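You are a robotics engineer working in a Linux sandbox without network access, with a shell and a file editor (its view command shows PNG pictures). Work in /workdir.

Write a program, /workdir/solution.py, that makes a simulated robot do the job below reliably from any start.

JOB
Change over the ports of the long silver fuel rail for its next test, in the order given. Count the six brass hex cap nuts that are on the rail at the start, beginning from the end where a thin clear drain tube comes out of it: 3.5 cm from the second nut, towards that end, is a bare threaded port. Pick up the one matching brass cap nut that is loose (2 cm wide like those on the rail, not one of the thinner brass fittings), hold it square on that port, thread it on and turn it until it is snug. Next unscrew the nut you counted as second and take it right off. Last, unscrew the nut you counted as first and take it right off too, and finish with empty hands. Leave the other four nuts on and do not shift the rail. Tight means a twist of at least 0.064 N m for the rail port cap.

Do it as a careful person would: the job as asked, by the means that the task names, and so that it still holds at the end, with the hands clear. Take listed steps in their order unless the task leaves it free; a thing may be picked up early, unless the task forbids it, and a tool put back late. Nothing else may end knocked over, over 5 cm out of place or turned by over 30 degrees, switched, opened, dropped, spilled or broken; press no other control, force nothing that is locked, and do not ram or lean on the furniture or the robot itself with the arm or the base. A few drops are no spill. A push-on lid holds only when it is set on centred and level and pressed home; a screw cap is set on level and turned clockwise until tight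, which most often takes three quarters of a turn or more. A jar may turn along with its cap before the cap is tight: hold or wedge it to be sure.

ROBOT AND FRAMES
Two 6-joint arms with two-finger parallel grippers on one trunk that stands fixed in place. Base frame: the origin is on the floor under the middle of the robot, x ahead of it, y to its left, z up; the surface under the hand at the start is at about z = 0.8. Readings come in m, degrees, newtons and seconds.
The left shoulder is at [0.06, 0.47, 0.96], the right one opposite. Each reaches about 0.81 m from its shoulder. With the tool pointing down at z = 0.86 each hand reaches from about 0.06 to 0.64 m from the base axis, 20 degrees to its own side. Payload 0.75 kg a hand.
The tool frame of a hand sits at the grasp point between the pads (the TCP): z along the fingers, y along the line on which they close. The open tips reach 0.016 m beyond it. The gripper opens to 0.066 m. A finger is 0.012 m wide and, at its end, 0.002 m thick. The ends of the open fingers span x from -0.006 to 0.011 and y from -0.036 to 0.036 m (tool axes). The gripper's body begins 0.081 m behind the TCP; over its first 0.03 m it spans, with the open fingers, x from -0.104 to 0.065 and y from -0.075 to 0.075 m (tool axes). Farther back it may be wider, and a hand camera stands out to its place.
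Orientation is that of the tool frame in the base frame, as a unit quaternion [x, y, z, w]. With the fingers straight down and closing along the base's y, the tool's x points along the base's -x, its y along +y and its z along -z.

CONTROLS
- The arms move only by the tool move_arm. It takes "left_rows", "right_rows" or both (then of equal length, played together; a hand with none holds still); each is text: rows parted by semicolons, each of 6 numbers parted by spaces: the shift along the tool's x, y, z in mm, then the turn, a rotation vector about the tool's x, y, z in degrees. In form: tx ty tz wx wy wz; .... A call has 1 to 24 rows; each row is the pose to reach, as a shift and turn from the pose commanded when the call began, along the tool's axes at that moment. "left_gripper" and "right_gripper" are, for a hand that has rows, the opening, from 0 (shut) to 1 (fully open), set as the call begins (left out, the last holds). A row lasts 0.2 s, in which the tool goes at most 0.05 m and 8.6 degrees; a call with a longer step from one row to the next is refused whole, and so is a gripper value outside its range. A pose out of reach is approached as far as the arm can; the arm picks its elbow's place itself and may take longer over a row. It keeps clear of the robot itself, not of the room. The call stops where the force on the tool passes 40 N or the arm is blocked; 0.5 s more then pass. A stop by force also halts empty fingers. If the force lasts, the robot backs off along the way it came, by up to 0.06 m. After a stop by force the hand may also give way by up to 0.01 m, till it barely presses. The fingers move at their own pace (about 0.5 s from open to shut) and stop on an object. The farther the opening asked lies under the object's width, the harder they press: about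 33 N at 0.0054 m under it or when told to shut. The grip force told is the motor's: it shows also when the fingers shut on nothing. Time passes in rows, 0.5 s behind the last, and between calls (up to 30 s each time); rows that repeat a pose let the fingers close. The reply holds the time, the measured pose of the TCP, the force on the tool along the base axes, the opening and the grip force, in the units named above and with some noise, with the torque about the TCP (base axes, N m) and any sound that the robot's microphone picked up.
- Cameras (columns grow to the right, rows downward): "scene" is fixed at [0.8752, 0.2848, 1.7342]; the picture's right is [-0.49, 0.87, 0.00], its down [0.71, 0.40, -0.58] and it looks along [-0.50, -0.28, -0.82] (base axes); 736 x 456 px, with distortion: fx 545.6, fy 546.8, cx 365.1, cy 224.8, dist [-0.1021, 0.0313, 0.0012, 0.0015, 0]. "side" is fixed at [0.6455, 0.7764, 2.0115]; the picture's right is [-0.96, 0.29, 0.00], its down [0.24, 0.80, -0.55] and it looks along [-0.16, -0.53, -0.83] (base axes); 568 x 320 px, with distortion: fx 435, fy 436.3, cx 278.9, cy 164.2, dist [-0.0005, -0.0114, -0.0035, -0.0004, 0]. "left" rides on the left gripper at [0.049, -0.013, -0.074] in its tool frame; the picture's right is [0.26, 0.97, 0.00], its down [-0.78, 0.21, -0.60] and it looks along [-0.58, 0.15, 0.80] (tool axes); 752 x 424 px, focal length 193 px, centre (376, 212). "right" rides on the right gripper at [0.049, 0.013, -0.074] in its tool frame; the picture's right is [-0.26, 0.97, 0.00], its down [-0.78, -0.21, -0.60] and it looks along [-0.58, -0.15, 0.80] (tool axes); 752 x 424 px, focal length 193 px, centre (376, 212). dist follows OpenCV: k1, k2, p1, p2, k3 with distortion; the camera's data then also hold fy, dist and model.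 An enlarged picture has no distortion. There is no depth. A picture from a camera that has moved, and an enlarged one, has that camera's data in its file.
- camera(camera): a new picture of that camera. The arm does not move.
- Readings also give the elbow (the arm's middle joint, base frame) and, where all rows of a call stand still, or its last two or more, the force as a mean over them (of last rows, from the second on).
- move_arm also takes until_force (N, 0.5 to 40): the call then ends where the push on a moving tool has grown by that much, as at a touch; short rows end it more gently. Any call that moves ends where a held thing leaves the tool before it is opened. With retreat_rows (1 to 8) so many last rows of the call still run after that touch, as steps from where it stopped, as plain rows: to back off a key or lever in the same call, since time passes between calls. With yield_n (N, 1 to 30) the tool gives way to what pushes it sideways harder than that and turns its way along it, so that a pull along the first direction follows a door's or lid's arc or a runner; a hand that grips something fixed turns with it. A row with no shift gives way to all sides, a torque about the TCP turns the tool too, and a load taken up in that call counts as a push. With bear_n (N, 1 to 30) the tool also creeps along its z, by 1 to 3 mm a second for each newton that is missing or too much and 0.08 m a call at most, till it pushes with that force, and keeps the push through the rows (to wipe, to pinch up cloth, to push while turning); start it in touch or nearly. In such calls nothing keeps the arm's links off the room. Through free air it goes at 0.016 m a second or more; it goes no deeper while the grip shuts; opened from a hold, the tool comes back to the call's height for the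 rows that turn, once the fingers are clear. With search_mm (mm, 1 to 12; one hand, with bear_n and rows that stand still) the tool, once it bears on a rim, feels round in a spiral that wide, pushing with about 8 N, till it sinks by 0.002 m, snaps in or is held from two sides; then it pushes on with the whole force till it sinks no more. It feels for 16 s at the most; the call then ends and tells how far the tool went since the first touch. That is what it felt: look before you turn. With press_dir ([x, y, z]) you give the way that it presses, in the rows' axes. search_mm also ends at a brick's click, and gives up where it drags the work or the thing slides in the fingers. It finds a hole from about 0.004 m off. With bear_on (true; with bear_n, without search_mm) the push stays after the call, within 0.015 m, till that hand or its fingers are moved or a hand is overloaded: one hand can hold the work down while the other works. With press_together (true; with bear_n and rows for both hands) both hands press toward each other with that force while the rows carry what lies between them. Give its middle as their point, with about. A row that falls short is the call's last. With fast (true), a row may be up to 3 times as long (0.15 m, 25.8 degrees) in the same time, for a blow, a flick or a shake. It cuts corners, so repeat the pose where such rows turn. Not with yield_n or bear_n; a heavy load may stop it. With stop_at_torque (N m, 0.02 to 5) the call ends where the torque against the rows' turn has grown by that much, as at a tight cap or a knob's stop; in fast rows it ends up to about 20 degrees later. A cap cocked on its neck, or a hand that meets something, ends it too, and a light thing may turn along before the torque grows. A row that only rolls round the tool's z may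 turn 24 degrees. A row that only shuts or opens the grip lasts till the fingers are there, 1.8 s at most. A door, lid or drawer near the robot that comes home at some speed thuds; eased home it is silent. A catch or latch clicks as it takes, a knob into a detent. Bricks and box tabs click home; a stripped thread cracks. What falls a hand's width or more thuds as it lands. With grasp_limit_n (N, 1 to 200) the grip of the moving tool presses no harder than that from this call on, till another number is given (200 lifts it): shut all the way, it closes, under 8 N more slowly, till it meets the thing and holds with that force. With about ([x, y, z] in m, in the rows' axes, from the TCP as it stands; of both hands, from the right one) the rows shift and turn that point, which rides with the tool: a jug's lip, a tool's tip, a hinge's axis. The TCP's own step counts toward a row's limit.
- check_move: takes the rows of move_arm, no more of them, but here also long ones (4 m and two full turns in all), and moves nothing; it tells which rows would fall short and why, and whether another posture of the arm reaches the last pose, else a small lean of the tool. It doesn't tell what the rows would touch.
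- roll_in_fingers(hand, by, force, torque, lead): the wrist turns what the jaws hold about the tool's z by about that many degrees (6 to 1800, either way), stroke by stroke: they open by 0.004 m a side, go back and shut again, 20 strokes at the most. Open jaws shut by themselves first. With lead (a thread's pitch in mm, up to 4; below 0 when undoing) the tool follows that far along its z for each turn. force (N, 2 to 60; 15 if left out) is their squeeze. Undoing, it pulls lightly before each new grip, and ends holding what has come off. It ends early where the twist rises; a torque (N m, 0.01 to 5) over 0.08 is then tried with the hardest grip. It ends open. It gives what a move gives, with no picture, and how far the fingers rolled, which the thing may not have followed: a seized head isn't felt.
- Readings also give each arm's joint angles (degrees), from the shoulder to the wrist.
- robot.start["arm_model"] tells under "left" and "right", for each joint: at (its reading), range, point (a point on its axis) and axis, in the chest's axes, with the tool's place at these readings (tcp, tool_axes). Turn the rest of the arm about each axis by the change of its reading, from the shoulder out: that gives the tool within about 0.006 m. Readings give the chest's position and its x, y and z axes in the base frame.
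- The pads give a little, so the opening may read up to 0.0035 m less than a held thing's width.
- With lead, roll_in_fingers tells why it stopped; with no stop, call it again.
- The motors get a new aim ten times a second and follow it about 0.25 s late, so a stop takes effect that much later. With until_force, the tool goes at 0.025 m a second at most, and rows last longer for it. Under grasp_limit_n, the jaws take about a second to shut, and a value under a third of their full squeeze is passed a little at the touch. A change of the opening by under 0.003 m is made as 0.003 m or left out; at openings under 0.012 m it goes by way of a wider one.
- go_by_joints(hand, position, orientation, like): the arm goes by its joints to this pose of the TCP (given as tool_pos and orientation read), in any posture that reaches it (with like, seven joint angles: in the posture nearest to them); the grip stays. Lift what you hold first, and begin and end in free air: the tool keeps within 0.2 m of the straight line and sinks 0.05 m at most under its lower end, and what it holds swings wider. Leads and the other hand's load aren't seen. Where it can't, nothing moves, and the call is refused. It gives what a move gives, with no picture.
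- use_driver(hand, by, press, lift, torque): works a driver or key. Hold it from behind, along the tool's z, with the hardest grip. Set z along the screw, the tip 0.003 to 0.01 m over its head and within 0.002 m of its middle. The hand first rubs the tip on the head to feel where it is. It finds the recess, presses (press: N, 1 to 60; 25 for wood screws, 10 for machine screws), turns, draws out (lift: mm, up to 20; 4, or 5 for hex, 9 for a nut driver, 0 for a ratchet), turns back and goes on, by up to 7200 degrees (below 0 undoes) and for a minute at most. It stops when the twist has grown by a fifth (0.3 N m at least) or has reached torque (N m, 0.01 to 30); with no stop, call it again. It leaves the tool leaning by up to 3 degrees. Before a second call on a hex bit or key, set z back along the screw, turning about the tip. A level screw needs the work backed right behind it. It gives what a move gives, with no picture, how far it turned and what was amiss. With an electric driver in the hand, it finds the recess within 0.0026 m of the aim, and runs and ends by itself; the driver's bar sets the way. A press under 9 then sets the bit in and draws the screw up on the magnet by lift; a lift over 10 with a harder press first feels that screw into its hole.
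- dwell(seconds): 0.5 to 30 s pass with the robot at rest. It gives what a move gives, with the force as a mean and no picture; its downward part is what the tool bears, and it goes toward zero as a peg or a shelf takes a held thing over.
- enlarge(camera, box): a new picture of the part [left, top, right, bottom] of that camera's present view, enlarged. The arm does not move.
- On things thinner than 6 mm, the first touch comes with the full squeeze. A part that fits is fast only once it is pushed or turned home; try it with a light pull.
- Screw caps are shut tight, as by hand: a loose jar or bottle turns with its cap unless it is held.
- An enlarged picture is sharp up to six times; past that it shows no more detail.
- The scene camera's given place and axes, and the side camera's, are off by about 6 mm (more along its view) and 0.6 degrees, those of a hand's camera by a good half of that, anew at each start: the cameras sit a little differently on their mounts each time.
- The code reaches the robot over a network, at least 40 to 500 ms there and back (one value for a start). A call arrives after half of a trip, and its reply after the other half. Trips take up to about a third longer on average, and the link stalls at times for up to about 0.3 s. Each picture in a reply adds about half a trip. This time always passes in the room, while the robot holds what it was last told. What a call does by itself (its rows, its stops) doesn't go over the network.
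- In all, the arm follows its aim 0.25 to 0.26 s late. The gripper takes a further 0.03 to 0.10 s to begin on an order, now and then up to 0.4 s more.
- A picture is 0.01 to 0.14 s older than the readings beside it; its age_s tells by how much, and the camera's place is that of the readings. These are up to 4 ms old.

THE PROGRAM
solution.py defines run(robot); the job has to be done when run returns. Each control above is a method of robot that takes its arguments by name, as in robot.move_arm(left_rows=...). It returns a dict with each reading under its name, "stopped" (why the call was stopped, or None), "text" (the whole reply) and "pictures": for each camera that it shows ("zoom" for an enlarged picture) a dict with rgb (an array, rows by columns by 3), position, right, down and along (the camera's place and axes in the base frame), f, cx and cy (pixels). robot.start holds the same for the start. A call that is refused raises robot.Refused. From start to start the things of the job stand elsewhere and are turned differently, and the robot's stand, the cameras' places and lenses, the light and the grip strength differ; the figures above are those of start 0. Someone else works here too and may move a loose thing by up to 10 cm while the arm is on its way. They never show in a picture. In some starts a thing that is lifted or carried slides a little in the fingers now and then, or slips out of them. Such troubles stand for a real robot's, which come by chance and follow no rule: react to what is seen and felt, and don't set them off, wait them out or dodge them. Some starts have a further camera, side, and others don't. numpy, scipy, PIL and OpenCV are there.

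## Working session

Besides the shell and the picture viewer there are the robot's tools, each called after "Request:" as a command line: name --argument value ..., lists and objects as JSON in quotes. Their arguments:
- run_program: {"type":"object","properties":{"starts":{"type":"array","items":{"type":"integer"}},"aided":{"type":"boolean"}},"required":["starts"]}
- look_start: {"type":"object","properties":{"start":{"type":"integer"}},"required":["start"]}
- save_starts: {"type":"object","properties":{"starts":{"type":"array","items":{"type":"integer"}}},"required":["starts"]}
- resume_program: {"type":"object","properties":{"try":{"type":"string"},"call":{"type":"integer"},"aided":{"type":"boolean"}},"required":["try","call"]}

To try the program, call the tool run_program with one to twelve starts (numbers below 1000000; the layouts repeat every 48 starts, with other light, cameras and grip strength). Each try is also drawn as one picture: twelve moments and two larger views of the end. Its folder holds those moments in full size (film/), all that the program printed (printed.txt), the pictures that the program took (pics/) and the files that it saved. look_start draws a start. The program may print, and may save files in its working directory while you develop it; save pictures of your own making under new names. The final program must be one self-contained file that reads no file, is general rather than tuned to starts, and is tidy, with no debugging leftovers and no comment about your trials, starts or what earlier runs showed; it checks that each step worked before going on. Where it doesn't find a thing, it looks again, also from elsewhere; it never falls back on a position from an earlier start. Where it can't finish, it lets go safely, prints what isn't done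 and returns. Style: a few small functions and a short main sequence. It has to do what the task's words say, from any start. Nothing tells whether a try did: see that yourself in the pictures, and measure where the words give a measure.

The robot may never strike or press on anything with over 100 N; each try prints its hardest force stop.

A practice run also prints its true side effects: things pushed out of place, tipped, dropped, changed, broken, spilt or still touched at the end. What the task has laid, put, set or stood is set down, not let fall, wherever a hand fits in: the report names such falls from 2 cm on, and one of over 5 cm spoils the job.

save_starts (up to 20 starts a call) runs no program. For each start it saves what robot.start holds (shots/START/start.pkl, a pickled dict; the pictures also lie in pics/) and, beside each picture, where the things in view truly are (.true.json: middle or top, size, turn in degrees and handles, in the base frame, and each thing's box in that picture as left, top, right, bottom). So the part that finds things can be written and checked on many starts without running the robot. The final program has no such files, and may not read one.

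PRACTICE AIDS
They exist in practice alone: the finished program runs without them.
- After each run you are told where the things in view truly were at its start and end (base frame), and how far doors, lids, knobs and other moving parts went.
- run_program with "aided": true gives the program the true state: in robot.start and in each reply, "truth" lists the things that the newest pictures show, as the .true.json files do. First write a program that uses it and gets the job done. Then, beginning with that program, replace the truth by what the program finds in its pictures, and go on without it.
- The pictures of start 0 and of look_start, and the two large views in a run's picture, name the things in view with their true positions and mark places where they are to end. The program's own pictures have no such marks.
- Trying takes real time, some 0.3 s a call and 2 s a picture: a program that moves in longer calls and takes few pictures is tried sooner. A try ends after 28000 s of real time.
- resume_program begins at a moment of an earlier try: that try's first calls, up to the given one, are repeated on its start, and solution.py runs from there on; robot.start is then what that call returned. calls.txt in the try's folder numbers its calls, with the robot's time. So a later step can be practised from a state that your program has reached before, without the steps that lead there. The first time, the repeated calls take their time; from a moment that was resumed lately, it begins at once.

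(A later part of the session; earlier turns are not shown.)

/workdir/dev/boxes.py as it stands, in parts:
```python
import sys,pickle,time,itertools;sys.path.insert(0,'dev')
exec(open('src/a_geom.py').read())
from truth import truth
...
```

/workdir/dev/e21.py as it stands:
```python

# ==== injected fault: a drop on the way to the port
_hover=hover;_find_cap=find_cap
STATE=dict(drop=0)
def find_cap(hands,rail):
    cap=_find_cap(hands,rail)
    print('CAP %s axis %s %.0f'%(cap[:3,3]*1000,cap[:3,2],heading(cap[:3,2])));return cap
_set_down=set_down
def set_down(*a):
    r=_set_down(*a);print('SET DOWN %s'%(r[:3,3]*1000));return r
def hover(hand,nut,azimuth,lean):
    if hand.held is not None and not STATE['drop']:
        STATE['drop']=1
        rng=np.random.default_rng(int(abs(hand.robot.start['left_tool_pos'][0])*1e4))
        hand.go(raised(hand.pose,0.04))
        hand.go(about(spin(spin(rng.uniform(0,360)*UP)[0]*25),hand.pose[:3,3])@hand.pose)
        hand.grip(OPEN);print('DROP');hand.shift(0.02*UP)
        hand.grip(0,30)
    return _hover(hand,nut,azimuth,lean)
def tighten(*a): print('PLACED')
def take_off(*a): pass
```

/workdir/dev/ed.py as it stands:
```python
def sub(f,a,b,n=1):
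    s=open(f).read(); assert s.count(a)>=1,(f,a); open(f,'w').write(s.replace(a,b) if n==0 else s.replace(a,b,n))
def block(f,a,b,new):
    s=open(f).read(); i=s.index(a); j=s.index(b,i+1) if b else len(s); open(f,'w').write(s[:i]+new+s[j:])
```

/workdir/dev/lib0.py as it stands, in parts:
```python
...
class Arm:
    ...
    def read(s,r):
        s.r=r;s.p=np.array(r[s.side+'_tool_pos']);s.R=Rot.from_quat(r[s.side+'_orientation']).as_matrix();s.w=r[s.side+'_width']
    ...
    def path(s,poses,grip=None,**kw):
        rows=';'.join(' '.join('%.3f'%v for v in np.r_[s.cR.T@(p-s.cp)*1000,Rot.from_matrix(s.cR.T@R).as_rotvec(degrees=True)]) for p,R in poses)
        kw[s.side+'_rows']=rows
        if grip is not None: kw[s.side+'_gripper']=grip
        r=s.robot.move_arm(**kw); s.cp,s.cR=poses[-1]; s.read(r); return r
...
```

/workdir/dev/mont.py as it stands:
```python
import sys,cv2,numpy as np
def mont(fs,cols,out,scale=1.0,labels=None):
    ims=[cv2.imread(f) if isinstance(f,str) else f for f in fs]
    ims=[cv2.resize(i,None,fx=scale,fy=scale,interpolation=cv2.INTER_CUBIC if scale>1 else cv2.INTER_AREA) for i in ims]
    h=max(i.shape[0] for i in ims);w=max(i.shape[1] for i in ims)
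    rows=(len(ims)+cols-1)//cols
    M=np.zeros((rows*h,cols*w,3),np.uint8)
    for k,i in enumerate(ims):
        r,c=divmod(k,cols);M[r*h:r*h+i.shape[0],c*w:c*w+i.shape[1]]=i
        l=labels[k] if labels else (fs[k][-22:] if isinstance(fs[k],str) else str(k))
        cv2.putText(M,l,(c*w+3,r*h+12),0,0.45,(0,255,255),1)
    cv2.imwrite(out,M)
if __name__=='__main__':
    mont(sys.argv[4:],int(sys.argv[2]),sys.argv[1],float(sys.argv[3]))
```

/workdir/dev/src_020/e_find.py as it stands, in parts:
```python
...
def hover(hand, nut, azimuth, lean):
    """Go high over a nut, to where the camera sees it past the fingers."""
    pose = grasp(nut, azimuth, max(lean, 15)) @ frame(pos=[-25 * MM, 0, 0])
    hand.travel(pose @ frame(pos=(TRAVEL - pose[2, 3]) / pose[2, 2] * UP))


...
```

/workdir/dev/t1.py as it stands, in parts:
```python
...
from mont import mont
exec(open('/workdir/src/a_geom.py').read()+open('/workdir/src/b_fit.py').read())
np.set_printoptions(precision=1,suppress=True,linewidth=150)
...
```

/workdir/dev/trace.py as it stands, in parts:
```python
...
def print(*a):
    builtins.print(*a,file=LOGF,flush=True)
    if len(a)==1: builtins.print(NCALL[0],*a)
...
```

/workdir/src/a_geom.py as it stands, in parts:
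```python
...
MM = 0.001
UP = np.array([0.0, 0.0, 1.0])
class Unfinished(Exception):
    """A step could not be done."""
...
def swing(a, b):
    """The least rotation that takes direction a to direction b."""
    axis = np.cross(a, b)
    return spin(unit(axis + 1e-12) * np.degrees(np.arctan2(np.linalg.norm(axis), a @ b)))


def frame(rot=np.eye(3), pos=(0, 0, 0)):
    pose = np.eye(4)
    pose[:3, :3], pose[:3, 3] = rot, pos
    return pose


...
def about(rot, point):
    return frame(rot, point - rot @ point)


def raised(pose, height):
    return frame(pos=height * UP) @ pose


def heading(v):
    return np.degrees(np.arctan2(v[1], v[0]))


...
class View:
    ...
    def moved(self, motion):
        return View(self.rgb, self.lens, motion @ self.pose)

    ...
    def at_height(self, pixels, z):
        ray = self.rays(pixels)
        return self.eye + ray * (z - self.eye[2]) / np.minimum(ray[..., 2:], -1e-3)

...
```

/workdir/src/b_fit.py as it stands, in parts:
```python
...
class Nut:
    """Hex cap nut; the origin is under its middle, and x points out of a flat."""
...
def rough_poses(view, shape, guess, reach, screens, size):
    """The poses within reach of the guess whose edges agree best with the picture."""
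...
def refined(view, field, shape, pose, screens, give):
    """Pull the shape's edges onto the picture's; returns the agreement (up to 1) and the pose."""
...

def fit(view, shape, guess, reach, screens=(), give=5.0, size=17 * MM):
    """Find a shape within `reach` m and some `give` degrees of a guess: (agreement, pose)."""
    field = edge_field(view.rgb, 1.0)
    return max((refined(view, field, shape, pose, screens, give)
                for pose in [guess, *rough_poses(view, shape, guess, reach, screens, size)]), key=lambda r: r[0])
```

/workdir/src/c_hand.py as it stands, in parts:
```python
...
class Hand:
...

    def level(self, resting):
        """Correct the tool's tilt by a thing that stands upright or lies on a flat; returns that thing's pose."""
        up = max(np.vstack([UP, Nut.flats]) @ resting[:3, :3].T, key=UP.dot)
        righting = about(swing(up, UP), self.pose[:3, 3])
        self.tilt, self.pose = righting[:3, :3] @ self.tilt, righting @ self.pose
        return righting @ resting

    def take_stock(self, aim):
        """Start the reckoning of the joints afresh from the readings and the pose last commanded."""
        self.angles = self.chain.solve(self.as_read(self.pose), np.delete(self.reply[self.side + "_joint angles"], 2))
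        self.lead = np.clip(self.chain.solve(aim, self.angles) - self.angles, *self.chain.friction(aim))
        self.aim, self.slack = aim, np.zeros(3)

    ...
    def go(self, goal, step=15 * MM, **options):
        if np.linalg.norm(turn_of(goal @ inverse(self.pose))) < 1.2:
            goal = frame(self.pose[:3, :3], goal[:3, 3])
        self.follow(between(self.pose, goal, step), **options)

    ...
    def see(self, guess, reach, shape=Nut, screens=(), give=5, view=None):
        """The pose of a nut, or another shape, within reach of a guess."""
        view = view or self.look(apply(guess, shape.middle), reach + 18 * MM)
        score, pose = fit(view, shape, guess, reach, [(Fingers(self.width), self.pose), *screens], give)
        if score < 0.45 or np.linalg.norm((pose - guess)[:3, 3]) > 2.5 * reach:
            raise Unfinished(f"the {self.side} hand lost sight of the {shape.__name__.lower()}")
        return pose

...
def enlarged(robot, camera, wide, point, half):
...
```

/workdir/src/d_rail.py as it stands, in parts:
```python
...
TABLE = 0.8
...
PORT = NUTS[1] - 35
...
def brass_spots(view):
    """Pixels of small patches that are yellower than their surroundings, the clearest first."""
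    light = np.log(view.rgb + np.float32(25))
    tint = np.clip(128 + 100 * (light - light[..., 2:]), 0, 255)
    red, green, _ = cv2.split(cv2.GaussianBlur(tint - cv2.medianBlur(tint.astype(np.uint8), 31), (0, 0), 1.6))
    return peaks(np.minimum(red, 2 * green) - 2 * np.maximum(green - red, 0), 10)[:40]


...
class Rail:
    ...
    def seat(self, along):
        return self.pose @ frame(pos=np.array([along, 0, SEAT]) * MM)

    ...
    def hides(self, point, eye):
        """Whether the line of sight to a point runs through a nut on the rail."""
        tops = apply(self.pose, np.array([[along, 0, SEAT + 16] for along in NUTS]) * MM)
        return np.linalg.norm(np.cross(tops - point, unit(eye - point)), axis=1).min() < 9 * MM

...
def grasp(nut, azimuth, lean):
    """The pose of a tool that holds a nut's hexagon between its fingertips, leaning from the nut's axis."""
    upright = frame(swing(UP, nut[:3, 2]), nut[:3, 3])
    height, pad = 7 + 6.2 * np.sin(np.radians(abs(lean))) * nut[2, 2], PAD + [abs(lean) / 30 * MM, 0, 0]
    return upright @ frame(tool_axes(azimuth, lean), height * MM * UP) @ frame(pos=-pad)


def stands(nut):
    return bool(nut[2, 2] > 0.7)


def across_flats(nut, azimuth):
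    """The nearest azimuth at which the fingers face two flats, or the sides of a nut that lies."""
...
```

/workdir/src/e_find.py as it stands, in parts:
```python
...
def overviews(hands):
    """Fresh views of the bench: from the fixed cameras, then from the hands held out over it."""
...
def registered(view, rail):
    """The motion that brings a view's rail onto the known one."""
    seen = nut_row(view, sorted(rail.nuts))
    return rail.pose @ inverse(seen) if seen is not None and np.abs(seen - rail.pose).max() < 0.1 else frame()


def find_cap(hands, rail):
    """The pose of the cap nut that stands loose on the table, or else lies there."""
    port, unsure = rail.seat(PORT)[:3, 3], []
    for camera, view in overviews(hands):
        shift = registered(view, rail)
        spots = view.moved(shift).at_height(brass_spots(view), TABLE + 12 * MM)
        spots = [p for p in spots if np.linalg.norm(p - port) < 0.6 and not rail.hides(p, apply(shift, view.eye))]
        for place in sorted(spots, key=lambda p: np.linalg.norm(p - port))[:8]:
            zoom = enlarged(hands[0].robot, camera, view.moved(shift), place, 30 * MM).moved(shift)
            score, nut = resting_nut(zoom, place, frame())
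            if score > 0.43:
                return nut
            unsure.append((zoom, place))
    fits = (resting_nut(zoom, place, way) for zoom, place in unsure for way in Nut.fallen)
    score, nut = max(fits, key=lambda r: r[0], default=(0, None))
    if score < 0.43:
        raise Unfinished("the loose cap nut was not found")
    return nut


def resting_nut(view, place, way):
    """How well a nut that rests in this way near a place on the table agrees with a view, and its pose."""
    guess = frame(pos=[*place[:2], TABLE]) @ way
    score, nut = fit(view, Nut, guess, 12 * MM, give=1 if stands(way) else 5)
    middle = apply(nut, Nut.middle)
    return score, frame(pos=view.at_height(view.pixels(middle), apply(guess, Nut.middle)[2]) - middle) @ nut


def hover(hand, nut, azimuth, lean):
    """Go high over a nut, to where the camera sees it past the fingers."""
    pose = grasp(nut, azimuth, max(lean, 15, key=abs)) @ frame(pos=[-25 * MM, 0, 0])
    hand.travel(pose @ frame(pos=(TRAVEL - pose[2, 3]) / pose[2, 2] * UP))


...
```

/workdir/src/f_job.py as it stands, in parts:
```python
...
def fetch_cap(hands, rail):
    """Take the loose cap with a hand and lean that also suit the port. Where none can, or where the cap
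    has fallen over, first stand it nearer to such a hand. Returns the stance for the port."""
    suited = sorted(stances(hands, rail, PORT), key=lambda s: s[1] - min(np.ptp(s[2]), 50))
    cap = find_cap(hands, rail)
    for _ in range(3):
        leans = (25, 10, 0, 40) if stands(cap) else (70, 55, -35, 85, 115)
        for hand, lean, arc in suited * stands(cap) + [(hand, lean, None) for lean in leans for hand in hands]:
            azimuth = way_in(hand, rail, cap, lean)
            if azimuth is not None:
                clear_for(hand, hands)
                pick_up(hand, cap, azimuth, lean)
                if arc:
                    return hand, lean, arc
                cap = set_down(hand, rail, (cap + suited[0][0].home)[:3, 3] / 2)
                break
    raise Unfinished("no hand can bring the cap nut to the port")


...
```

Request:
run_program --starts '[58,50,53,65]' --aided true

```text
start 58: the program ran to its end; ended at 356 s after 330 calls; force stops 1, the hardest at 40 N; side effects: rail cap tipped; picture: runs/021_start58/film.png
truly, at the start (base frame, m): fuel rail assembly middle [0.466, -0.085, 0.844], turned 2.0 degrees; rail port cap middle [0.3, -0.15, 0.811], turned -90.0 degrees; holder drain tube middle [0.49, -0.117, 0.845]; rail port cap middle [0.554, -0.199, 0.879], turned 2.0 degrees; rail port cap middle [0.556, -0.235, 0.879], turned 2.0 degrees; rail port cap middle [0.547, -0.051, 0.879], turned 2.0 degrees; rail port cap middle [0.538, 0.13, 0.879], turned 2.0 degrees; rail port cap middle [0.56, -0.312, 0.879], turned 2.0 degrees; rail port cap middle [0.561, -0.348, 0.879], turned 2.0 degrees; large centring ring middle [0.683, -0.132, 0.807], turned -90.0 degrees; drilled centring ring middle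 [0.689, -0.245, 0.807], turned -90.0 degrees
truly, at the end (base frame, m): fuel rail assembly middle [0.466, -0.085, 0.844], turned 2.0 degrees; rail port cap middle [0.561, -0.348, 0.879], turned 2.0 degrees; rail port cap middle [0.56, -0.312, 0.879], turned 2.0 degrees; rail port cap middle [0.556, -0.235, 0.879], turned 2.0 degrees; socket latch button middle [0.6, -0.665, 0.883], slid to -0.0 (shut 0.0, open 0.004); rail port cap middle [0.554, -0.199, 0.879], turned 2.0 degrees; clip jaw lever middle [0.635, 0.39, 0.804], turned to -0.0 degrees (shut 0.0, open 26.0); crocodile clip middle [0.635, 0.377, 0.804], turned -90.0 degrees; clip jaw lever middle [0.67, 0.396, 0.804], turned to -0.0 degrees (shut 0.0, open 26.0); crocodile clip middle [0.676, 0.387, 0.804], turned -90.0 degrees; rail port cap middle [0.538, 0.13, 0.879], turned 2.0 degrees; A15 big round plug middle [0.694, 0.364, 0.809], turned 5.0 degrees; holder drain tube middle [0.49, -0.117, 0.845]; wiring loom middle [0.701, 0.605, 0.818], turned -90.0 degrees; two-clip lead middle [0.655, 0.277, 0.802]; two-clip lead middle [0.661, 0.275, 0.803]
truly, parts that move: clip jaw lever turns from 0 (shut) to 26 (open) degrees: -0 at the start, -0 to -0 on the way, -0 at the end; clip jaw lever turns from 0 (shut) to 26 (open) degrees: -0 at the start, -0 to -0 on the way, -0 at the end; socket latch button slides from 0 (shut) to 4 (open) mm: -0 at the start, -0 to -0 on the way, -0 at the end; test key slides from 0 (shut) to 2 (open) mm: -0 at the start, -0 to -0 on the way, -0 at the end
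10 CAP [ 290.  -160.7  800. ] axis [ 0. -0.  1.] -7
28 DROP
32 cap_port: the nut slipped out of the fingers
116 CAP [259.6 -44.5 811.1] axis [ 0.1  1.  -0.2] 84
123 cap_port: the left hand lost sight of the nut
192 CAP [ 570.1 -159.6  800. ] axis [-0. -0.  1.] -171
192 cap_port: no hand can bring the cap nut to the port
260 CAP [ 570.  -159.6  800. ] axis [-0. -0.  1.] -167
260 cap_port: no hand can bring the cap nut to the port
328 CAP [ 570.2 -159.7  800. ] axis [-0. -0.  1.] -147
328 cap_port: no hand can bring the cap nut to the port
328 Not done: cap the bare port tightly, take off the second nut, take off the first nut, empty the hands (no hand can bring the cap nut to the port).
REAL 1290 s

start 50: the program ran to its end; ended at 127 s after 109 calls; force stops 0; side effects: rail cap on the floor; picture: runs/021_start50/film.png
truly, at the start (base frame, m): fuel rail assembly middle [0.553, 0.197, 0.844], turned 180.0 degrees; rail port cap middle [0.471, -0.015, 0.879], turned 180.0 degrees; rail port cap middle [0.4, 0.0, 0.811], turned -90.0 degrees; rail drain tube middle [0.31, -0.121, 0.795]; rail port cap middle [0.471, 0.166, 0.879], turned 180.0 degrees; rail port cap middle [0.47, 0.315, 0.879], turned 180.0 degrees; rail port cap middle [0.47, 0.351, 0.879], turned 180.0 degrees; holder drain tube middle [0.53, 0.23, 0.845]; rail port cap middle [0.47, 0.428, 0.879], turned 180.0 degrees; rail port cap middle [0.47, 0.464, 0.879], turned 180.0 degrees
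truly, at the end (base frame, m): fuel rail assembly middle [0.553, 0.197, 0.844], turned 180.0 degrees; rail port cap middle [0.47, 0.464, 0.879], turned 180.0 degrees; rail port cap middle [0.47, 0.428, 0.879], turned 180.0 degrees; rail port cap middle [0.47, 0.351, 0.879], turned 180.0 degrees; rail port cap middle [0.47, 0.315, 0.879], turned 180.0 degrees; holder drain tube middle [0.53, 0.23, 0.845]; rail port cap middle [0.471, 0.166, 0.879], turned 180.0 degrees; socket latch button middle [0.7, -0.515, 0.883], slid to -0.0 (shut 0.0, open 0.004); rail drain tube middle [0.31, -0.121, 0.795]; test key middle [0.708, -0.639, 0.863], slid to -0.0 (shut 0.0, open 0.002)
truly, parts that move: socket latch button slides from 0 (shut) to 4 (open) mm: -0 at the start, -0 to -0 on the way, -0 at the end; test key slides from 0 (shut) to 2 (open) mm: -0 at the start, -0 to -0 on the way, -0 at the end
9 CAP [397.4   8.2 800. ] axis [-0. -0.  1.] -132
29 DROP
33 cap_port: the nut slipped out of the fingers
50 CAP [535.7  -9.  800. ] axis [-0. -0.  1.] -99
50 cap_port: no hand can bring the cap nut to the port
74 CAP [524.7 -12.5 800. ] axis [-0.  0.  1.] 118
74 cap_port: no hand can bring the cap nut to the port
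91 CAP [536.5  -9.2 800. ] axis [-0. -0.  1.] -109
91 cap_port: no hand can bring the cap nut to the port
107 CAP [535.7  -8.9 800. ] axis [-0. -0.  1.] -100
107 cap_port: no hand can bring the cap nut to the port
107 Not done: cap the bare port tightly, take off the second nut, take off the first nut, empty the hands (no hand can bring the cap nut to the port).
REAL 155 s

start 53: the program ran to its end; ended at 254 s after 233 calls; force stops 0; side effects: none; picture: runs/021_start53/film.png
truly, at the start (base frame, m): fuel rail assembly middle [0.58, 0.213, 0.844], turned -180.0 degrees; rail drain tube middle [0.334, -0.107, 0.808]; rail port cap middle [0.5, 0.0, 0.879], turned -180.0 degrees; rail port cap middle [0.4, 0.0, 0.811], turned -90.0 degrees; rail port cap middle [0.498, 0.182, 0.879], turned -180.0 degrees; rail port cap middle [0.496, 0.33, 0.879], turned -180.0 degrees; rail port cap middle [0.496, 0.366, 0.879], turned -180.0 degrees; holder drain tube middle [0.557, 0.246, 0.845]; rail port cap middle [0.495, 0.443, 0.879], turned -180.0 degrees; rail port cap middle [0.494, 0.48, 0.879], turned -180.0 degrees
truly, at the end (base frame, m): fuel rail assembly middle [0.58, 0.213, 0.844], turned -180.0 degrees; rail port cap middle [0.494, 0.48, 0.879], turned -180.0 degrees; rail port cap middle [0.495, 0.443, 0.879], turned -180.0 degrees; rail port cap middle [0.496, 0.366, 0.879], turned -180.0 degrees; rail port cap middle [0.496, 0.33, 0.879], turned -180.0 degrees; holder drain tube middle [0.557, 0.246, 0.845]; rail port cap middle [0.498, 0.182, 0.879], turned -180.0 degrees; rail port cap middle [0.498, 0.148, 0.882], turned -80.0 degrees; socket latch button middle [0.7, -0.515, 0.883], slid to -0.0 (shut 0.0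, open 0.004); rail drain tube middle [0.334, -0.107, 0.808]; test key middle [0.708, -0.639, 0.863], slid to -0.0 (shut 0.0, open 0.002)
truly, parts that move: socket latch button slides from 0 (shut) to 4 (open) mm: -0 at the start, -0 to -0 on the way, -0 at the end; test key slides from 0 (shut) to 2 (open) mm: -0 at the start, -0 to -0 on the way, -0 at the end; clip jaw lever turns from 0 (shut) to 26 (open) degrees: -0 at the start, -0 to -0 on the way, -0 at the end; clip jaw lever turns from 0 (shut) to 26 (open) degrees: -0 at the start, -0 to -0 on the way, -0 at the end; clip jaw lever turns from 0 (shut) to 26 (open) degrees: -0 at the start, -0 to -0 on the way, -0 at the end
9 CAP [403.1  -8.7 800. ] axis [0. 0. 1.] 57
25 DROP
29 cap_port: the nut slipped out of the fingers
85 CAP [812.  525.1 800. ] axis [ 0. -0.  1.] -22
85 cap_port: no hand can bring the cap nut to the port
160 CAP [362.2 123.6 809. ] axis [-0.4  0.9 -0. ] 114
190 SET DOWN [415.6 611.5 801.5]
230 PLACED
REAL 1128 s

start 65: the program ran to its end; ended at 547 s after 421 calls; force stops 0; side effects: rail cap tipped; picture: runs/021_start65/film.png
truly, at the start (base frame, m): fuel rail assembly middle [0.513, -0.033, 0.844], turned 0.0 degrees; rail port cap middle [0.35, -0.1, 0.811], turned -90.0 degrees; rail port cap middle [0.593, 0.18, 0.879], turned 0.0 degrees; rail port cap middle [0.595, -0.002, 0.879], turned 0.0 degrees; holder drain tube middle [0.536, -0.066, 0.845]; rail port cap middle [0.597, -0.151, 0.879], turned 0.0 degrees; rail port cap middle [0.597, -0.187, 0.879], turned 0.0 degrees; rail port cap middle [0.598, -0.264, 0.879], turned 0.0 degrees; rail port cap middle [0.598, -0.3, 0.879], turned 0.0 degrees; two-clip lead housing middle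 [0.701, 0.216, 0.808], turned -179.0 degrees
truly, at the end (base frame, m): fuel rail assembly middle [0.513, -0.033, 0.844], turned 0.0 degrees; rail port cap middle [0.598, -0.3, 0.879], turned 0.0 degrees; rail port cap middle [0.598, -0.264, 0.879], turned 0.0 degrees; socket latch button middle [0.65, -0.615, 0.883], slid to -0.0 (shut 0.0, open 0.004); rail port cap middle [0.384, 0.171, 0.809], turned -62.0 degrees; rail port cap middle [0.597, -0.187, 0.879], turned 0.0 degrees; clip jaw lever middle [0.685, 0.44, 0.804], turned to -0.0 degrees (shut 0.0, open 26.0); crocodile clip middle [0.685, 0.427, 0.804], turned -90.0 degrees; rail port cap middle [0.593, 0.18, 0.879], turned 0.0 degrees; rail port cap middle [0.597, -0.151, 0.879], turned 0.0 degrees; clip jaw lever middle [0.72, 0.446, 0.804], turned to -0.0 degrees (shut 0.0, open 26.0); crocodile clip middle [0.726, 0.437, 0.804], turned -90.0 degrees; test key middle [0.658, -0.739, 0.863], slid to -0.0 (shut 0.0, open 0.002); two-clip lead middle [0.705, 0.327, 0.802]
truly, parts that move: clip jaw lever turns from 0 (shut) to 26 (open) degrees: -0 at the start, -0 to -0 on the way, -0 at the end; clip jaw lever turns from 0 (shut) to 26 (open) degrees: -0 at the start, -0 to -0 on the way, -0 at the end; socket latch button slides from 0 (shut) to 4 (open) mm: -0 at the start, -0 to -0 on the way, -0 at the end; test key slides from 0 (shut) to 2 (open) mm: -0 at the start, -0 to -0 on the way, -0 at the end; clip jaw lever turns from 0 (shut) to 26 (open) degrees: -0 at the start, -0 to -0 on the way, -0 at the end
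10 CAP [354.  -95.8 800. ] axis [ 0. -0.  1.] -45
28 DROP
32 cap_port: the nut slipped out of the fingers
115 CAP [318.5 -92.7 808.6] axis [ 0.9  0.4 -0. ] 21
148 cap_port: the right hand lost sight of the nut
227 CAP [372.4 167.1 811.2] axis [ 0.8  0.5 -0.2] 33
234 cap_port: the left hand lost sight of the nut
319 CAP [372.3 167.1 811.3] axis [ 0.8  0.5 -0.2] 33
326 cap_port: the left hand lost sight of the nut
411 CAP [392.6 140.3 811.5] axis [ 0.8  0.5 -0.2] 34
418 cap_port: the left hand lost sight of the nut
418 Not done: cap the bare port tightly, take off the second nut, take off the first nut, empty the hands (the left hand lost sight of the nut).
REAL 3002 s
```

```bash
cd /workdir; grep "stopped in\|force on" runs/021_start58/log.txt | cut -c1-260; sed -n '/^ 115 /,/^cap_port/p' runs/021_start65/log.txt | grep -v "^ 115 " | cut -c1-150 | tail -42;  python3 dev/mont.py dev/m.png 4 0.42 runs/021_start65/ov01{19,21,27,33,48}.jpg runs/021_start65/ov023[0-4].jpg runs/021_start58/ov012[0-3].jpg 2>&1 | tail -1; ls runs/021_start65/ov01[1-4]*
```

```text
 122 l t167 [251.4  48.8 837.9] az -95 strain [-15.9 -25.6 -32.9] F [4.9, -8.5, -4.3] Tz 0.13 w 25.1 0.1 stopped in row 24 (left hand): the force on the tool passed its limit at 40 N (the readings are from after the stop); the commanded pose is now the measure
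CAP [318.5 -92.7 808.6] axis [ 0.9  0.4 -0. ] 21
>> pick_up [21.014, 115.0]
 116 r t155 [ 449.6 -399.8 1054.7] az 0 strain [-4.7 -2.  -0.6] F [-6.6, -1.3, -3.2] Tz 0.0 w 25.5 0.1  
 117 r t157 [ 275.2 -110.6  999.4] az 21 strain [ 169.7 -291.2   54.7] F [1.2, 2.5, 8.1] Tz -0.16 w 25.5 0.2  
>> spot []
 119   fit Nut 0.84 [311.9 -81.5 809.9] tilt [54.6 17.5] yaw -12.5 d [-8.1 -1.2  1.3] tool [ 36.8  14.8 191.2] ax [-65.7  -2.9]
 120 r t161 [318.6 -82.2 906.8] az 18 strain [ 0.6  0.2 -2.9] F [-7.2, -13.5, 1.4] Tz -0.18 w 25.5 0.0  
 121   fit Nut 0.82 [312.9 -83.3 808.8] tilt [54.6 17.4] yaw -12.2 d [ 0.2  0.7 -0.8] tool [46.7  0.6 86.4] ax [-65.   -0.1]
 122 r t164 [321.4 -79.4 848.2] az 18 strain [-1.4 -1.9 -4.1] F [1.6, 4.7, 6.5] Tz -0.2 w 25.5 0.1  
>> line_up [17.716, 115.0, 0.024]
 123   fit Nut 0.89 [313.1 -83.5 808.6] tilt [54.7 17.2] yaw 26.7 d [ 0.1  0.1 -0.2] tool [25.3 -1.3 31.8] ax [-64.5  -0.3]
 124 r t166 [319.5 -81.9 844.2] az 18 strain [-1.3 -1.6 -1.4] F [7.8, 14.0, -5.5] Tz -0.1 w 25.5 0.0  
 125   fit Nut 0.87 [313.6 -83.9 808.3] tilt [54.6 17.3] yaw -4.5 d [ 0.5 -0.4 -0.3] tool [20.9 -0.1 29.9] ax [-64.6  -0.1]
 126 r t168 [319.5 -82.  845.6] az 18 strain [-0.7 -1.5 -0.5] F [0.9, 0.5, -9.2] Tz 0.2 w 25.5 0.1  
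 127   fit Nut 0.87 [313.2 -83.6 808.4] tilt [54.6 17.4] yaw 13.0 d [-0.4  0.3  0.1] tool [21.7  0.3 31. ] ax [-64.7  -0.2]
 128 r t169 [321.4 -80.9 826.5] az 18 strain [-2.4 -2.1 -4.4] F [0.7, 4.4, 7.1] Tz -0.16 w 25.5 0.1  
>> line_up [17.65, 115.0, 0.0]
 129   fit Nut 0.83 [313.2 -83.5 808.6] tilt [54.6 17.3] yaw -2.9 d [-0.   0.1  0.3] tool [15.4  0.1 12.5] ax [-64.6  -0.2]
 130 r t171 [318.5 -81.7 822.9] az 18 strain [-1.2 -1.8 -4.5] F [1.9, 4.9, 5.7] Tz -0.22 w 25.5 0.0  
 131   fit Nut 0.77 [313.1 -83.9 808.7] tilt [54.6 17.4] yaw 1.9 d [-0.1 -0.5  0.1] tool [11.3 -0.5 10.3] ax [-64.5   0. ]
 132 r t173 [317.9 -81.8 821.6] az 18 strain [-0.6 -1.7 -3.2] F [3.3, 5.6, 6.3] Tz -0.23 w 18.5 25.7  
 133 r t174 [314.9 -83.1 846.7] az 18 strain [ 2.4 -0.4  1.7] F [-1.3, -2.4, -9.8] Tz 0.15 w 18.5 26.2  
 134   fit Nut 0.72 [310.1 -84.6 833.4] tilt [54.6 17.2] yaw -27.9 d [ 0.1  0.7 -0.5] tool [10.2  0.1 10. ] ax [-64.3  -0.5]
>> set_down []
 136 r t178 [ 315.3  -82.6 1000.1] az 18 strain [ 2.  -0.9  1.6] F [-1.2, -0.2, -10.3] Tz 0.09 w 18.5 26.7  
 137 r t179 [357.3 138.1 982.3] az 29 strain [ -40.  -221.6   19.4] F [-6.7, -25.8, -1.9] Tz -0.34 w 18.5 26.1  
 138 r t182 [360.9 155.5 843.3] az 29 strain [1.  1.8 0.6] F [-8.3, -25.8, 5.3] Tz -0.37 w 18.5 26.0  
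 139   fit Nut 0.78 [363.1 156.8 829.4] tilt [43.1 23.5] yaw -29.1 d [-0.2 -0.1  0.1] tool [10.2  0.1  9.7] ax [-64.3  -0.4]
>> lower []
 140 r t184 [363.1 157.7 825.2] az 29 strain [-0.   1.4  1.3] F [-7.2, -24.5, 6.5] Tz -0.41 w 18.5 26.0  
 141 r t185 [363.9 159.4 823.2] az 29 strain [-0.8 -1.7 -1. ] F [-7.1, -22.3, 6.6] Tz -0.28 w 18.5 26.0  
 142 r t186 [363.9 159.1 819.5] az 29 strain [-0.8 -1.4 -0.3] F [-7.9, -21.7, 6.8] Tz -0.39 w 18.5 26.1  
 143 r t188 [364.3 159.7 819.3] az 29 strain [-1.2 -2.  -3.1] F [-7.1, -20.7, 7.5] Tz -0.11 w 18.5 25.6  
 144 r t189 [364.5 160.3 819.2] az 29 strain [-1.4 -2.6 -6. ] F [-7.5, -24.7, 10.2] Tz -0.03 w 18.5 25.8  
 145 r t190 [365.1 161.5 819.5] az 29 strain [-0.6 -1.2 -2.3] F [-7.5, -27.9, 7.9] Tz 0.37 w 18.5 26.4  
 146 r t192 [365.  161.6 819.4] az 29 strain [-0.5 -1.3 -2.2] F [-0.8, -3.3, 0.5] Tz 0.13 w 24.5 0.0  
 147 r t194 [365.5 160.7 850.9] az 29 strain [-1.  -0.4  1.3] F [5.6, 16.8, -8.9] Tz 0.39 w 24.5 0.1  
 148   fit Nut 0.30 [377.1 166.8 798.1] tilt [42.8 25.6] yaw -23.2 d [ 9.8  4.  -7.6] tool [36.9  0.2 40. ] ax [-62.7   1.6]
cap_port: the right hand lost sight of the nut

runs/021_start65/ov0110.jpg
runs/021_start65/ov0111.jpg
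runs/021_start65/ov0112.jpg
runs/021_start65/ov0113.jpg
runs/021_start65/ov0114.jpg
runs/021_start65/ov0115.jpg
runs/021_start65/ov0119.jpg
runs/021_start65/ov0121.jpg
runs/021_start65/ov0123.jpg
runs/021_start65/ov0125.jpg
runs/021_start65/ov0127.jpg
runs/021_start65/ov0129.jpg
runs/021_start65/ov0131.jpg
runs/021_start65/ov0134.jpg
runs/021_start65/ov0139.jpg
runs/021_start65/ov0148.jpg
```

```bash
cd /workdir && sed -n '/^ 228 /,/^cap_port/p' runs/021_start65/log.txt | cut -c1-170 | head -12; sed -n '/^ 117 /,/^cap_port/p' runs/021_start58/log.txt | cut -c1-170 | head -12; grep "fit Nut" runs/021_start65/log.txt | awk '$1>32 && $1<60' | cut -c1-60
```

```text
 228 r t301 [ 354.8 -469.6 1042.7] az -0 strain [90.6 67.8 11.8] F [13.5, 1.4, 4.3] Tz -0.04 w 66.0 0.1  
>> pick_up [32.905, 85.0]
 229 l t302 [ 350.6  470.2 1043.2] az 0 strain [ 4.1 -0.8 -0.7] F [4.1, -0.6, 0.5] Tz 0.04 w 25.5 0.0  
 230 l t304 [454.9 223.8 994.1] az 33 strain [-100.2  245.6   48.4] F [-19.6, 8.6, -6.5] Tz 0.08 w 25.5 0.1  
>> spot []
 232   fit Nut 0.60 [385.3 160.3 813.3] tilt [46.4 31.7] yaw -17.8 d [-4.4 -2.2  2. ] tool [ 31.3 -17.5 200.7] ax [-82.8   1.4]
 233 l t308 [425.6 192.3 894. ] az 34 strain [-1.8  0.5 -3.2] F [3.2, -0.8, 6.6] Tz -0.13 w 25.5 0.1  
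 234   fit Nut 0.11 [399.6 183.3 786.9] tilt [46.7 32.6] yaw 29.1 d [-13.5  -2.2 -11.3] tool [ 17.7   7.5 108.9] ax [-87.9   0.7]
cap_port: the left hand lost sight of the nut
 117 r t157 [ 354.3 -469.6 1043.3] az 0 strain [91.3 68.  10.7] F [12.2, 0.5, 4.1] Tz 0.02 w 66.1 0.1  
>> pick_up [-96.255, -35.0]
 118 l t158 [ 350.5  470.7 1043.6] az 0 strain [ 4.1 -0.9 -0.6] F [6.8, -0.5, 4.3] Tz 0.01 w 25.1 0.1  
 119 l t160 [303.2 349.4 998.7] az -96 strain [ 51.4 120.4  44.3] F [1.4, -1.4, 5.4] Tz 0.2 w 25.1 0.1  
>> spot []
 121   fit Nut 0.61 [228.2 -48.5 803. ] tilt [ 5.7 55.4] yaw 1.7 d [ -3.2 -19.3  -8.1] tool [ 22.4 -29.9 448.2] ax [36.4 -0.6]
 122 l t167 [251.4  48.8 837.9] az -95 strain [-15.9 -25.6 -32.9] F [4.9, -8.5, -4.3] Tz 0.13 w 25.1 0.1 stopped in row 24 (left hand): the force on the tool passed its l
 123   fit Nut 0.01 [234.2  11.5 719. ] tilt [ 5.1 57.1] yaw -5.3 d [0.3 4.1 4. ] tool [ 77.9 -16.1  97.5] ax [33.  -0.1]
cap_port: the left hand lost sight of the nut
  37   fit Nut 0.24 [442.1 -56.1 746.7] tilt [-0.3 -0.1] yaw
  38   fit Nut 0.21 [314.7 -58.9 750. ] tilt [0.  0.1] yaw -
  39   fit Nut 0.31 [782. 373. 812.] tilt [-0.3  0. ] yaw 19
  40   fit Nut 0.28 [872.  407.  818.3] tilt [ 0.  -0.1] yaw
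  41   fit Nut 0.21 [1118.9  175.5  745.9] tilt [-1.3 -0.1] 
  42   fit Nut 0.22 [1121.3  109.1  721.5] tilt [ 0.9 -0.8] 
  43   fit Nut 0.15 [1127.6   44.6  764.8] tilt [ 0.3 -0.4] 
  44   fit Nut 0.14 [ 664.  -481.5  872.5] tilt [-0.3  1.9] 
  46   fit Nut 0.23 [474.7 -97.3 846. ] tilt [ 0.3 -0.2] yaw
  47   fit Nut 0.34 [360.3 -60.4 839.4] tilt [-0.  -0.2] yaw
  48   fit Nut 0.11 [ 658.  -484.7  804.5] tilt [-0. -0.] ya
  49   fit Nut 0.07 [ 800.1 -463.1  819.8] tilt [-0.1 -0. ] 
  50   fit Nut 0.08 [ 272.1 -570.7  700.3] tilt [-0.  -0.1] 
  54   fit Nut 0.31 [670.3 -28.5 793.9] tilt [0.3 1. ] yaw 1
  55   fit Nut 0.39 [630.4 185.5 818.2] tilt [-0.2 -0.3] yaw
  56   fit Nut 0.27 [ 408.8 -120.4  784.1] tilt [0.4 0. ] ya
  57   fit Nut 0.23 [315.7 -94.7 814.5] tilt [-0.5  0.2] yaw
  58   fit Nut 0.39 [ 686.  -262.2  808.3] tilt [-0.1  0.3] 
  59   fit Nut 0.18 [798.  390.6 785.2] tilt [0.5 0. ] yaw 6
```

View /workdir/dev/m.png

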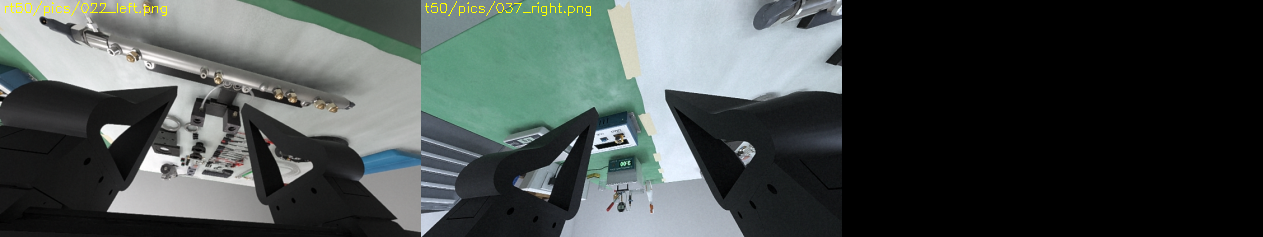

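```bash
cd /workdir && cat > /tmp/a.py <<'EOF'
import re,numpy as np,collections
for d in (65,58,53):
    L=open(f'runs/021_start{d}/log.txt').read().split('>> find_cap')[1:]
    for seg in L:
        seg=seg.split('CAP [')[0]
        F=[(int(m[1]),float(m[2]),[float(x) for x in m[3].split()]) for m in re.finditer(r'(\d+)   fit Nut (-?[\d.]+) \[([^\]]*)\]',seg)]
        if len(F)<200: continue
        n=len(F)//19; out=[]
        for i in range(n):
            b=max(F[n+18*i:n+18*i+18],key=lambda f:f[1]); out.append((b[1],i,F[i][1],[int(x) for x in b[2]]))
        print(d,n,sorted(out,reverse=True)[:7])
EOF
python3 /tmp/a.py
```

```text
65 55 [(0.68, 22, 0.21, [317, -92, 815]), (0.64, 9, 0.34, [319, -83, 810]), (0.61, 1, 0.21, [322, -82, 812]), (0.57, 16, 0.23, [313, -102, 816]), (0.51, 40, 0.4, [762, 356, 829]), (0.49, 17, 0.39, [679, -246, 819]), (0.49, 3, 0.28, [877, 412, 816])]
65 52 [(0.62, 9, 0.26, [373, 167, 813]), (0.53, 39, 0.28, [905, 482, 795]), (0.51, 38, 0.39, [772, 377, 829]), (0.51, 17, 0.38, [663, -234, 832]), (0.49, 36, 0.29, [699, -449, 820]), (0.49, 3, 0.28, [877, 412, 816]), (0.49, 1, 0.22, [368, 182, 794])]
65 58 [(0.62, 9, 0.27, [373, 167, 813]), (0.54, 45, 0.22, [392, 147, 820]), (0.54, 38, 0.3, [903, 476, 792]), (0.53, 37, 0.38, [782, 355, 823]), (0.51, 34, 0.29, [695, -442, 821]), (0.5, 36, 0.28, [696, -443, 820]), (0.49, 47, 0.21, [430, -130, 809])]
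65 58 [(0.55, 45, 0.22, [392, 147, 820]), (0.52, 38, 0.39, [774, 367, 823]), (0.51, 9, 0.26, [388, 174, 813]), (0.49, 47, 0.2, [430, -128, 810]), (0.49, 35, 0.3, [696, -444, 820]), (0.48, 19, 0.35, [912, 511, 807]), (0.48, 3, 0.3, [877, 414, 814])]
58 56 [(0.76, 23, 0.23, [259, -44, 808]), (0.75, 22, 0.24, [259, -44, 808]), (0.61, 7, 0.22, [236, -61, 811]), (0.61, 1, 0.21, [244, -56, 820]), (0.56, 8, 0.29, [762, 240, 882]), (0.54, 6, 0.19, [297, -91, 693]), (0.51, 40, 0.28, [621, -446, 814])]
53 49 [(0.8, 17, 0.22, [362, 123, 809]), (0.79, 18, 0.23, [362, 123, 809]), (0.65, 4, 0.25, [358, 110, 807]), (0.55, 0, 0.3, [360, 109, 814]), (0.54, 11, 0.29, [360, 121, 808]), (0.53, 16, 0.3, [603, 42, 793]), (0.5, 9, 0.34, [919, 488, 819])]
```

```bash
cd /workdir && grep -h -B1 "^CAP" runs/02[01]_*/log.txt | grep -v "^--" | paste - - | grep "0\.  *1\.\]\|rail" | sed 's/tilt.* d /d /' | cut -c1-130
```

```text
  27   fit Nut 0.59 [290.5   0.3 802.7] d [ 1.2 -2.2  2.7] 	CAP [291.3  -0.1 800. ] rail [ 411.1 -169.6  800. ] 94.9
  86   fit Nut 0.64 [ 280.5 -141.7  809.7] d [8.9 3.9 9.7] 	CAP [ 286.4 -147.4  800. ] rail [ 411.1 -169.6  800. ] 94.9
  25   fit Nut 0.68 [ 349.  -116.3  805.3] d [0.8 0.6 5.3] 	CAP [ 351. -119.  800.] rail [598.8 176.5 800. ] -92.0
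  86   fit Nut 0.57 [ 604.1 -148.4  882.5] d [ 19.7 -22.6  82.5] 	CAP [ 583.1 -131.5  800. ] rail [598.8 176.5 800. ] -92.0
  88   fit Nut 0.57 [ 604.  -148.2  881.7] d [ 19.5 -22.4  81.7] 	CAP [ 583.1 -131.5  800. ] rail [598.8 176.5 800. ] -92.0
  90   fit Nut 0.57 [ 604.  -148.3  882.1] d [ 19.6 -22.5  82.1] 	CAP [ 583.1 -131.5  800. ] rail [598.8 176.5 800. ] -92.0
  92   fit Nut 0.57 [ 604.  -148.3  882. ] d [ 19.6 -22.5  82. ] 	CAP [ 583.1 -131.5  800. ] rail [598.8 176.5 800. ] -92.0
   9   fit Nut 0.64 [396.7   9.  798.9] d [ 2.   0.7 -1.1] 	CAP [397.4   8.2 800. ] axis [-0. -0.  1.] -132
  50   fit Nut 0.46 [510.4  -2.3 828.1] d [-22.7   8.7  28.1] 	CAP [535.7  -9.  800. ] axis [-0. -0.  1.] -99
  74   fit Nut 0.49 [486.6 -20.4 844.2] d [-35.9  -9.4  44.2] 	CAP [524.7 -12.5 800. ] axis [-0.  0.  1.] 118
  91   fit Nut 0.48 [504.3  -0.9 835.6] d [-29.3  10.4  35.6] 	CAP [536.5  -9.2 800. ] axis [-0. -0.  1.] -109
 107   fit Nut 0.55 [499.1   0.7 840.6] d [-32.6   9.9  40.6] 	CAP [535.7  -8.9 800. ] axis [-0. -0.  1.] -100
   9   fit Nut 0.63 [405.5  -6.4 804. ] d [3.5 4.7 4. ] 	CAP [403.1  -8.7 800. ] axis [0. 0. 1.] 57
  85   fit Nut 0.46 [800.  507.1 807.6] d [-8.2 -2.4  7.6] 	CAP [812.  525.1 800. ] axis [ 0. -0.  1.] -22
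  10   fit Nut 0.67 [ 296.1 -155.2  806.3] d [6.6 8.1 6.3] 	CAP [ 290.  -160.7  800. ] axis [ 0. -0.  1.] -7
 192   fit Nut 0.43 [ 560.3 -129.1  816.8] d [-11.4  29.1  16.8] 	CAP [ 570.1 -159.6  800. ] axis [-0. -0.  1.] -171
 260   fit Nut 0.44 [ 560.2 -128.8  816.9] d [-7.7 43.8 16.9] 	CAP [ 570.  -159.6  800. ] axis [-0. -0.  1.] -167
 328   fit Nut 0.44 [ 560.  -127.9  817.5] d [-11.8  29.7  17.5] 	CAP [ 570.2 -159.7  800. ] axis [-0. -0.  1.] -147
  10   fit Nut 0.48 [354.6 -96.2 801.3] d [ 2.5 -0.4  1.3] 	CAP [354.  -95.8 800. ] axis [ 0. -0.  1.] -45
```

```bash
cd /workdir && cat > /tmp/a.py <<'EOF'
import re,numpy as np,glob
for d in sorted(glob.glob('runs/01[6-9]*')):
    seg=open(d+'/log.txt').read().split('>> find_cap')[1].split('>> pick_up')[0]
    print(d[14:],' '.join('%s/%d'%(m[1],np.linalg.norm([float(x) for x in m[2].split()])) for m in re.finditer(r'fit Nut (-?[\d.]+) .* d \[([^\]]*)\]',seg)),end=' | ')
EOF
python3 /tmp/a.py; python3 dev/mont.py dev/m.png 3 0.55 runs/018_start49/ov0009.jpg runs/019_start62/ov0010.jpg runs/019_start65/ov0010.jpg
```

```text
0 0.32/13 0.60/10 | 16 0.19/23 0.24/58 0.20/56 0.28/40 0.30/108 0.14/29 0.59/11 | 19 0.33/15 0.53/15 | 2 0.62/7 | 23 0.67/4 | 26 0.69/2 | 28 0.24/71 0.62/23 | 34 0.26/164 0.49/8 0.31/104 0.49/5 0.32/27 0.31/15 0.30/5 0.22/23 0.63/2 | 6 0.56/5 | 8 0.23/12 0.30/33 0.70/11 | 0 0.33/13 0.60/10 | 19 0.32/17 0.53/16 | 28 0.24/71 0.62/23 | 6 0.56/5 | 49 0.37/31 0.17/28 0.18/56 0.12/58 0.08/14 0.05/39 0.54/4 | 50 0.64/2 | 51 0.73/17 | 52 0.59/3 | 53 0.64/6 | 55 0.61/3 | 56 0.26/45 0.51/17 | 57 0.66/2 | 58 0.20/47 0.68/5 | 59 0.65/12 | 60 0.61/8 | 61 0.69/5 | 62 0.25/53 0.36/101 0.34/46 0.57/10 | 65 0.23/26 0.48/2 | 66 0.63/11 | 68 0.55/3 | 69 0.67/11 | 70 0.63/13 | 72 0.58/16 | 73 0.62/2 | [ WARN:0@0.012]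 global loadsave.cpp:275 findDecoder imread_('runs/019_start62/ov0010.jpg'): can't open/read file: check file path/integrity
Traceback (most recent call last):
  File "/workdir/dev/mont.py", line 14, in <module>
    mont(sys.argv[4:],int(sys.argv[2]),sys.argv[1],float(sys.argv[3]))
    ~~~~^^^^^^^^^^^^^^^^^^^^^^^^^^^^^^^^^^^^^^^^^^^^^^^^^^^^^^^^^^^^^^
  File "/workdir/dev/mont.py", line 4, in mont
    ims=[cv2.resize(i,None,fx=scale,fy=scale,interpolation=cv2.INTER_CUBIC if scale>1 else cv2.INTER_AREA) for i in ims]
         ~~~~~~~~~~^^^^^^^^^^^^^^^^^^^^^^^^^^^^^^^^^^^^^^^^^^^^^^^^^^^^^^^^^^^^^^^^^^^^^^^^^^^^^^^^^^^^^^^
cv2.error: OpenCV(4.12.0) /io/opencv/modules/imgproc/src/resize.cpp:4208: error: (-215:Assertion failed) !ssize.empty() in function 'resize'
```

View /workdir/dev/m.png

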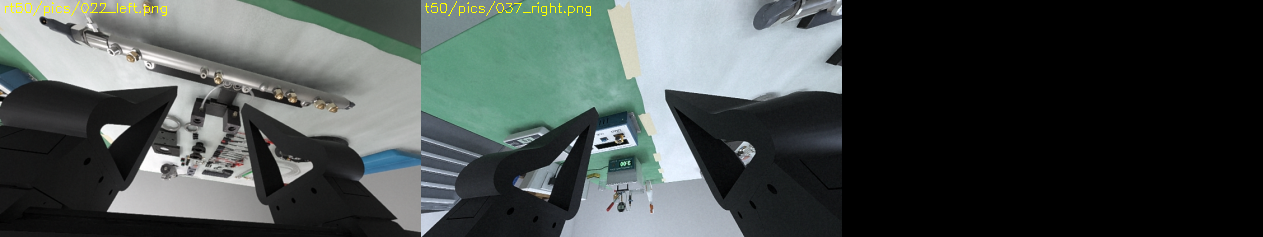

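```bash
cd /workdir && cat > /tmp/e.py <<'EOF'
import sys; sys.path.insert(0,'dev')
from ed import *
f='src/b_fit.py'
sub(f,'''    return max((refined(view, field, shape, pose, screens, give)
                for pose in [guess, *rough_poses(view, shape, guess, reach, screens, size)]), key=lambda r: r[0])
''','''    fits = [refined(view, field, shape, pose, screens, give)
            for pose in [guess, *rough_poses(view, shape, guess, reach, screens, size)]]
    return best_of([(0.0, guess)] + [f for f in fits if np.linalg.norm((f[1] - guess)[:3, 3]) < 2.5 * reach])
''')
sub(f,'def fit(view','''def best_of(fits):
    return max(fits, key=lambda f: f[0])


def fit(view''')
f='src/c_hand.py'
sub(f,''' or np.linalg.norm((pose - guess)[:3, 3]) > 2.5 * reach:''',':')
block(f,'    def level(self, resting):','    def take_stock','''    def level(self, resting):
        """Correct the tool's tilt by a thing at rest, if it stands upright; returns that thing's pose."""
        righting = about(swing(resting[:3, 2] if stands(resting) else UP, UP), self.pose[:3, 3])
        self.tilt, self.pose = righting[:3, :3] @ self.tilt, righting @ self.pose
        return righting @ resting

''')
sub('src/d_rail.py','''def stands(nut):
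    return bool(nut[2, 2] > 0.7)


''','')
sub('src/a_geom.py','def heading(','''def stands(pose):
    return bool(pose[2, 2] > 0.7)


def heading(''')
f='src/e_find.py'
block(f,'def find_cap(','def resting_nut(','''def find_cap(hands, rail):
    """The pose of the cap nut that stands loose on the table, or else lies there."""
    port, others = rail.seat(PORT)[:3, 3], []
    for camera, view in overviews(hands):
        shift = registered(view, rail)
        view = view.moved(shift)
        spots = [p for p in view.at_height(brass_spots(view), TABLE + 13 * MM) if not rail.hides(p, view.eye)
                 and any(np.linalg.norm(p - hand.chain.shoulder) < 0.72 for hand in hands)]
        for place in sorted(spots, key=lambda p: np.linalg.norm(p - port))[:8]:
            zoom = enlarged(hands[0].robot, camera, view, place, 30 * MM).moved(shift)
            score, nut = resting_nut(zoom, place, frame())
            if score > 0.43:
                return nut
            others.append((zoom, place))
    for zoom, place in others:
        score, nut = best_of(resting_nut(zoom, place, way) for way in Nut.fallen)
        if score > 0.57:
            return nut
    raise Unfinished("the loose cap nut was not found")


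''')
sub(f,'max(lean, 15, key=abs)','max(lean, 15)')
sub('src/d_rail.py','abs(lean)','lean',0)
sub('src/f_job.py','(70, 55, -35, 85, 115)','(70, 55, 85, 115)')
sub('dev/e21.py','hand.go(raised(hand.pose,0.04))','hand.go(raised(hand.pose,0.01))')
sub('dev/e21.py','[0]*25)','[0]*35)')
EOF
python3 /tmp/e.py; sh dev/build.sh dev/e21.py
```

```text
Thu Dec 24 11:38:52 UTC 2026
```

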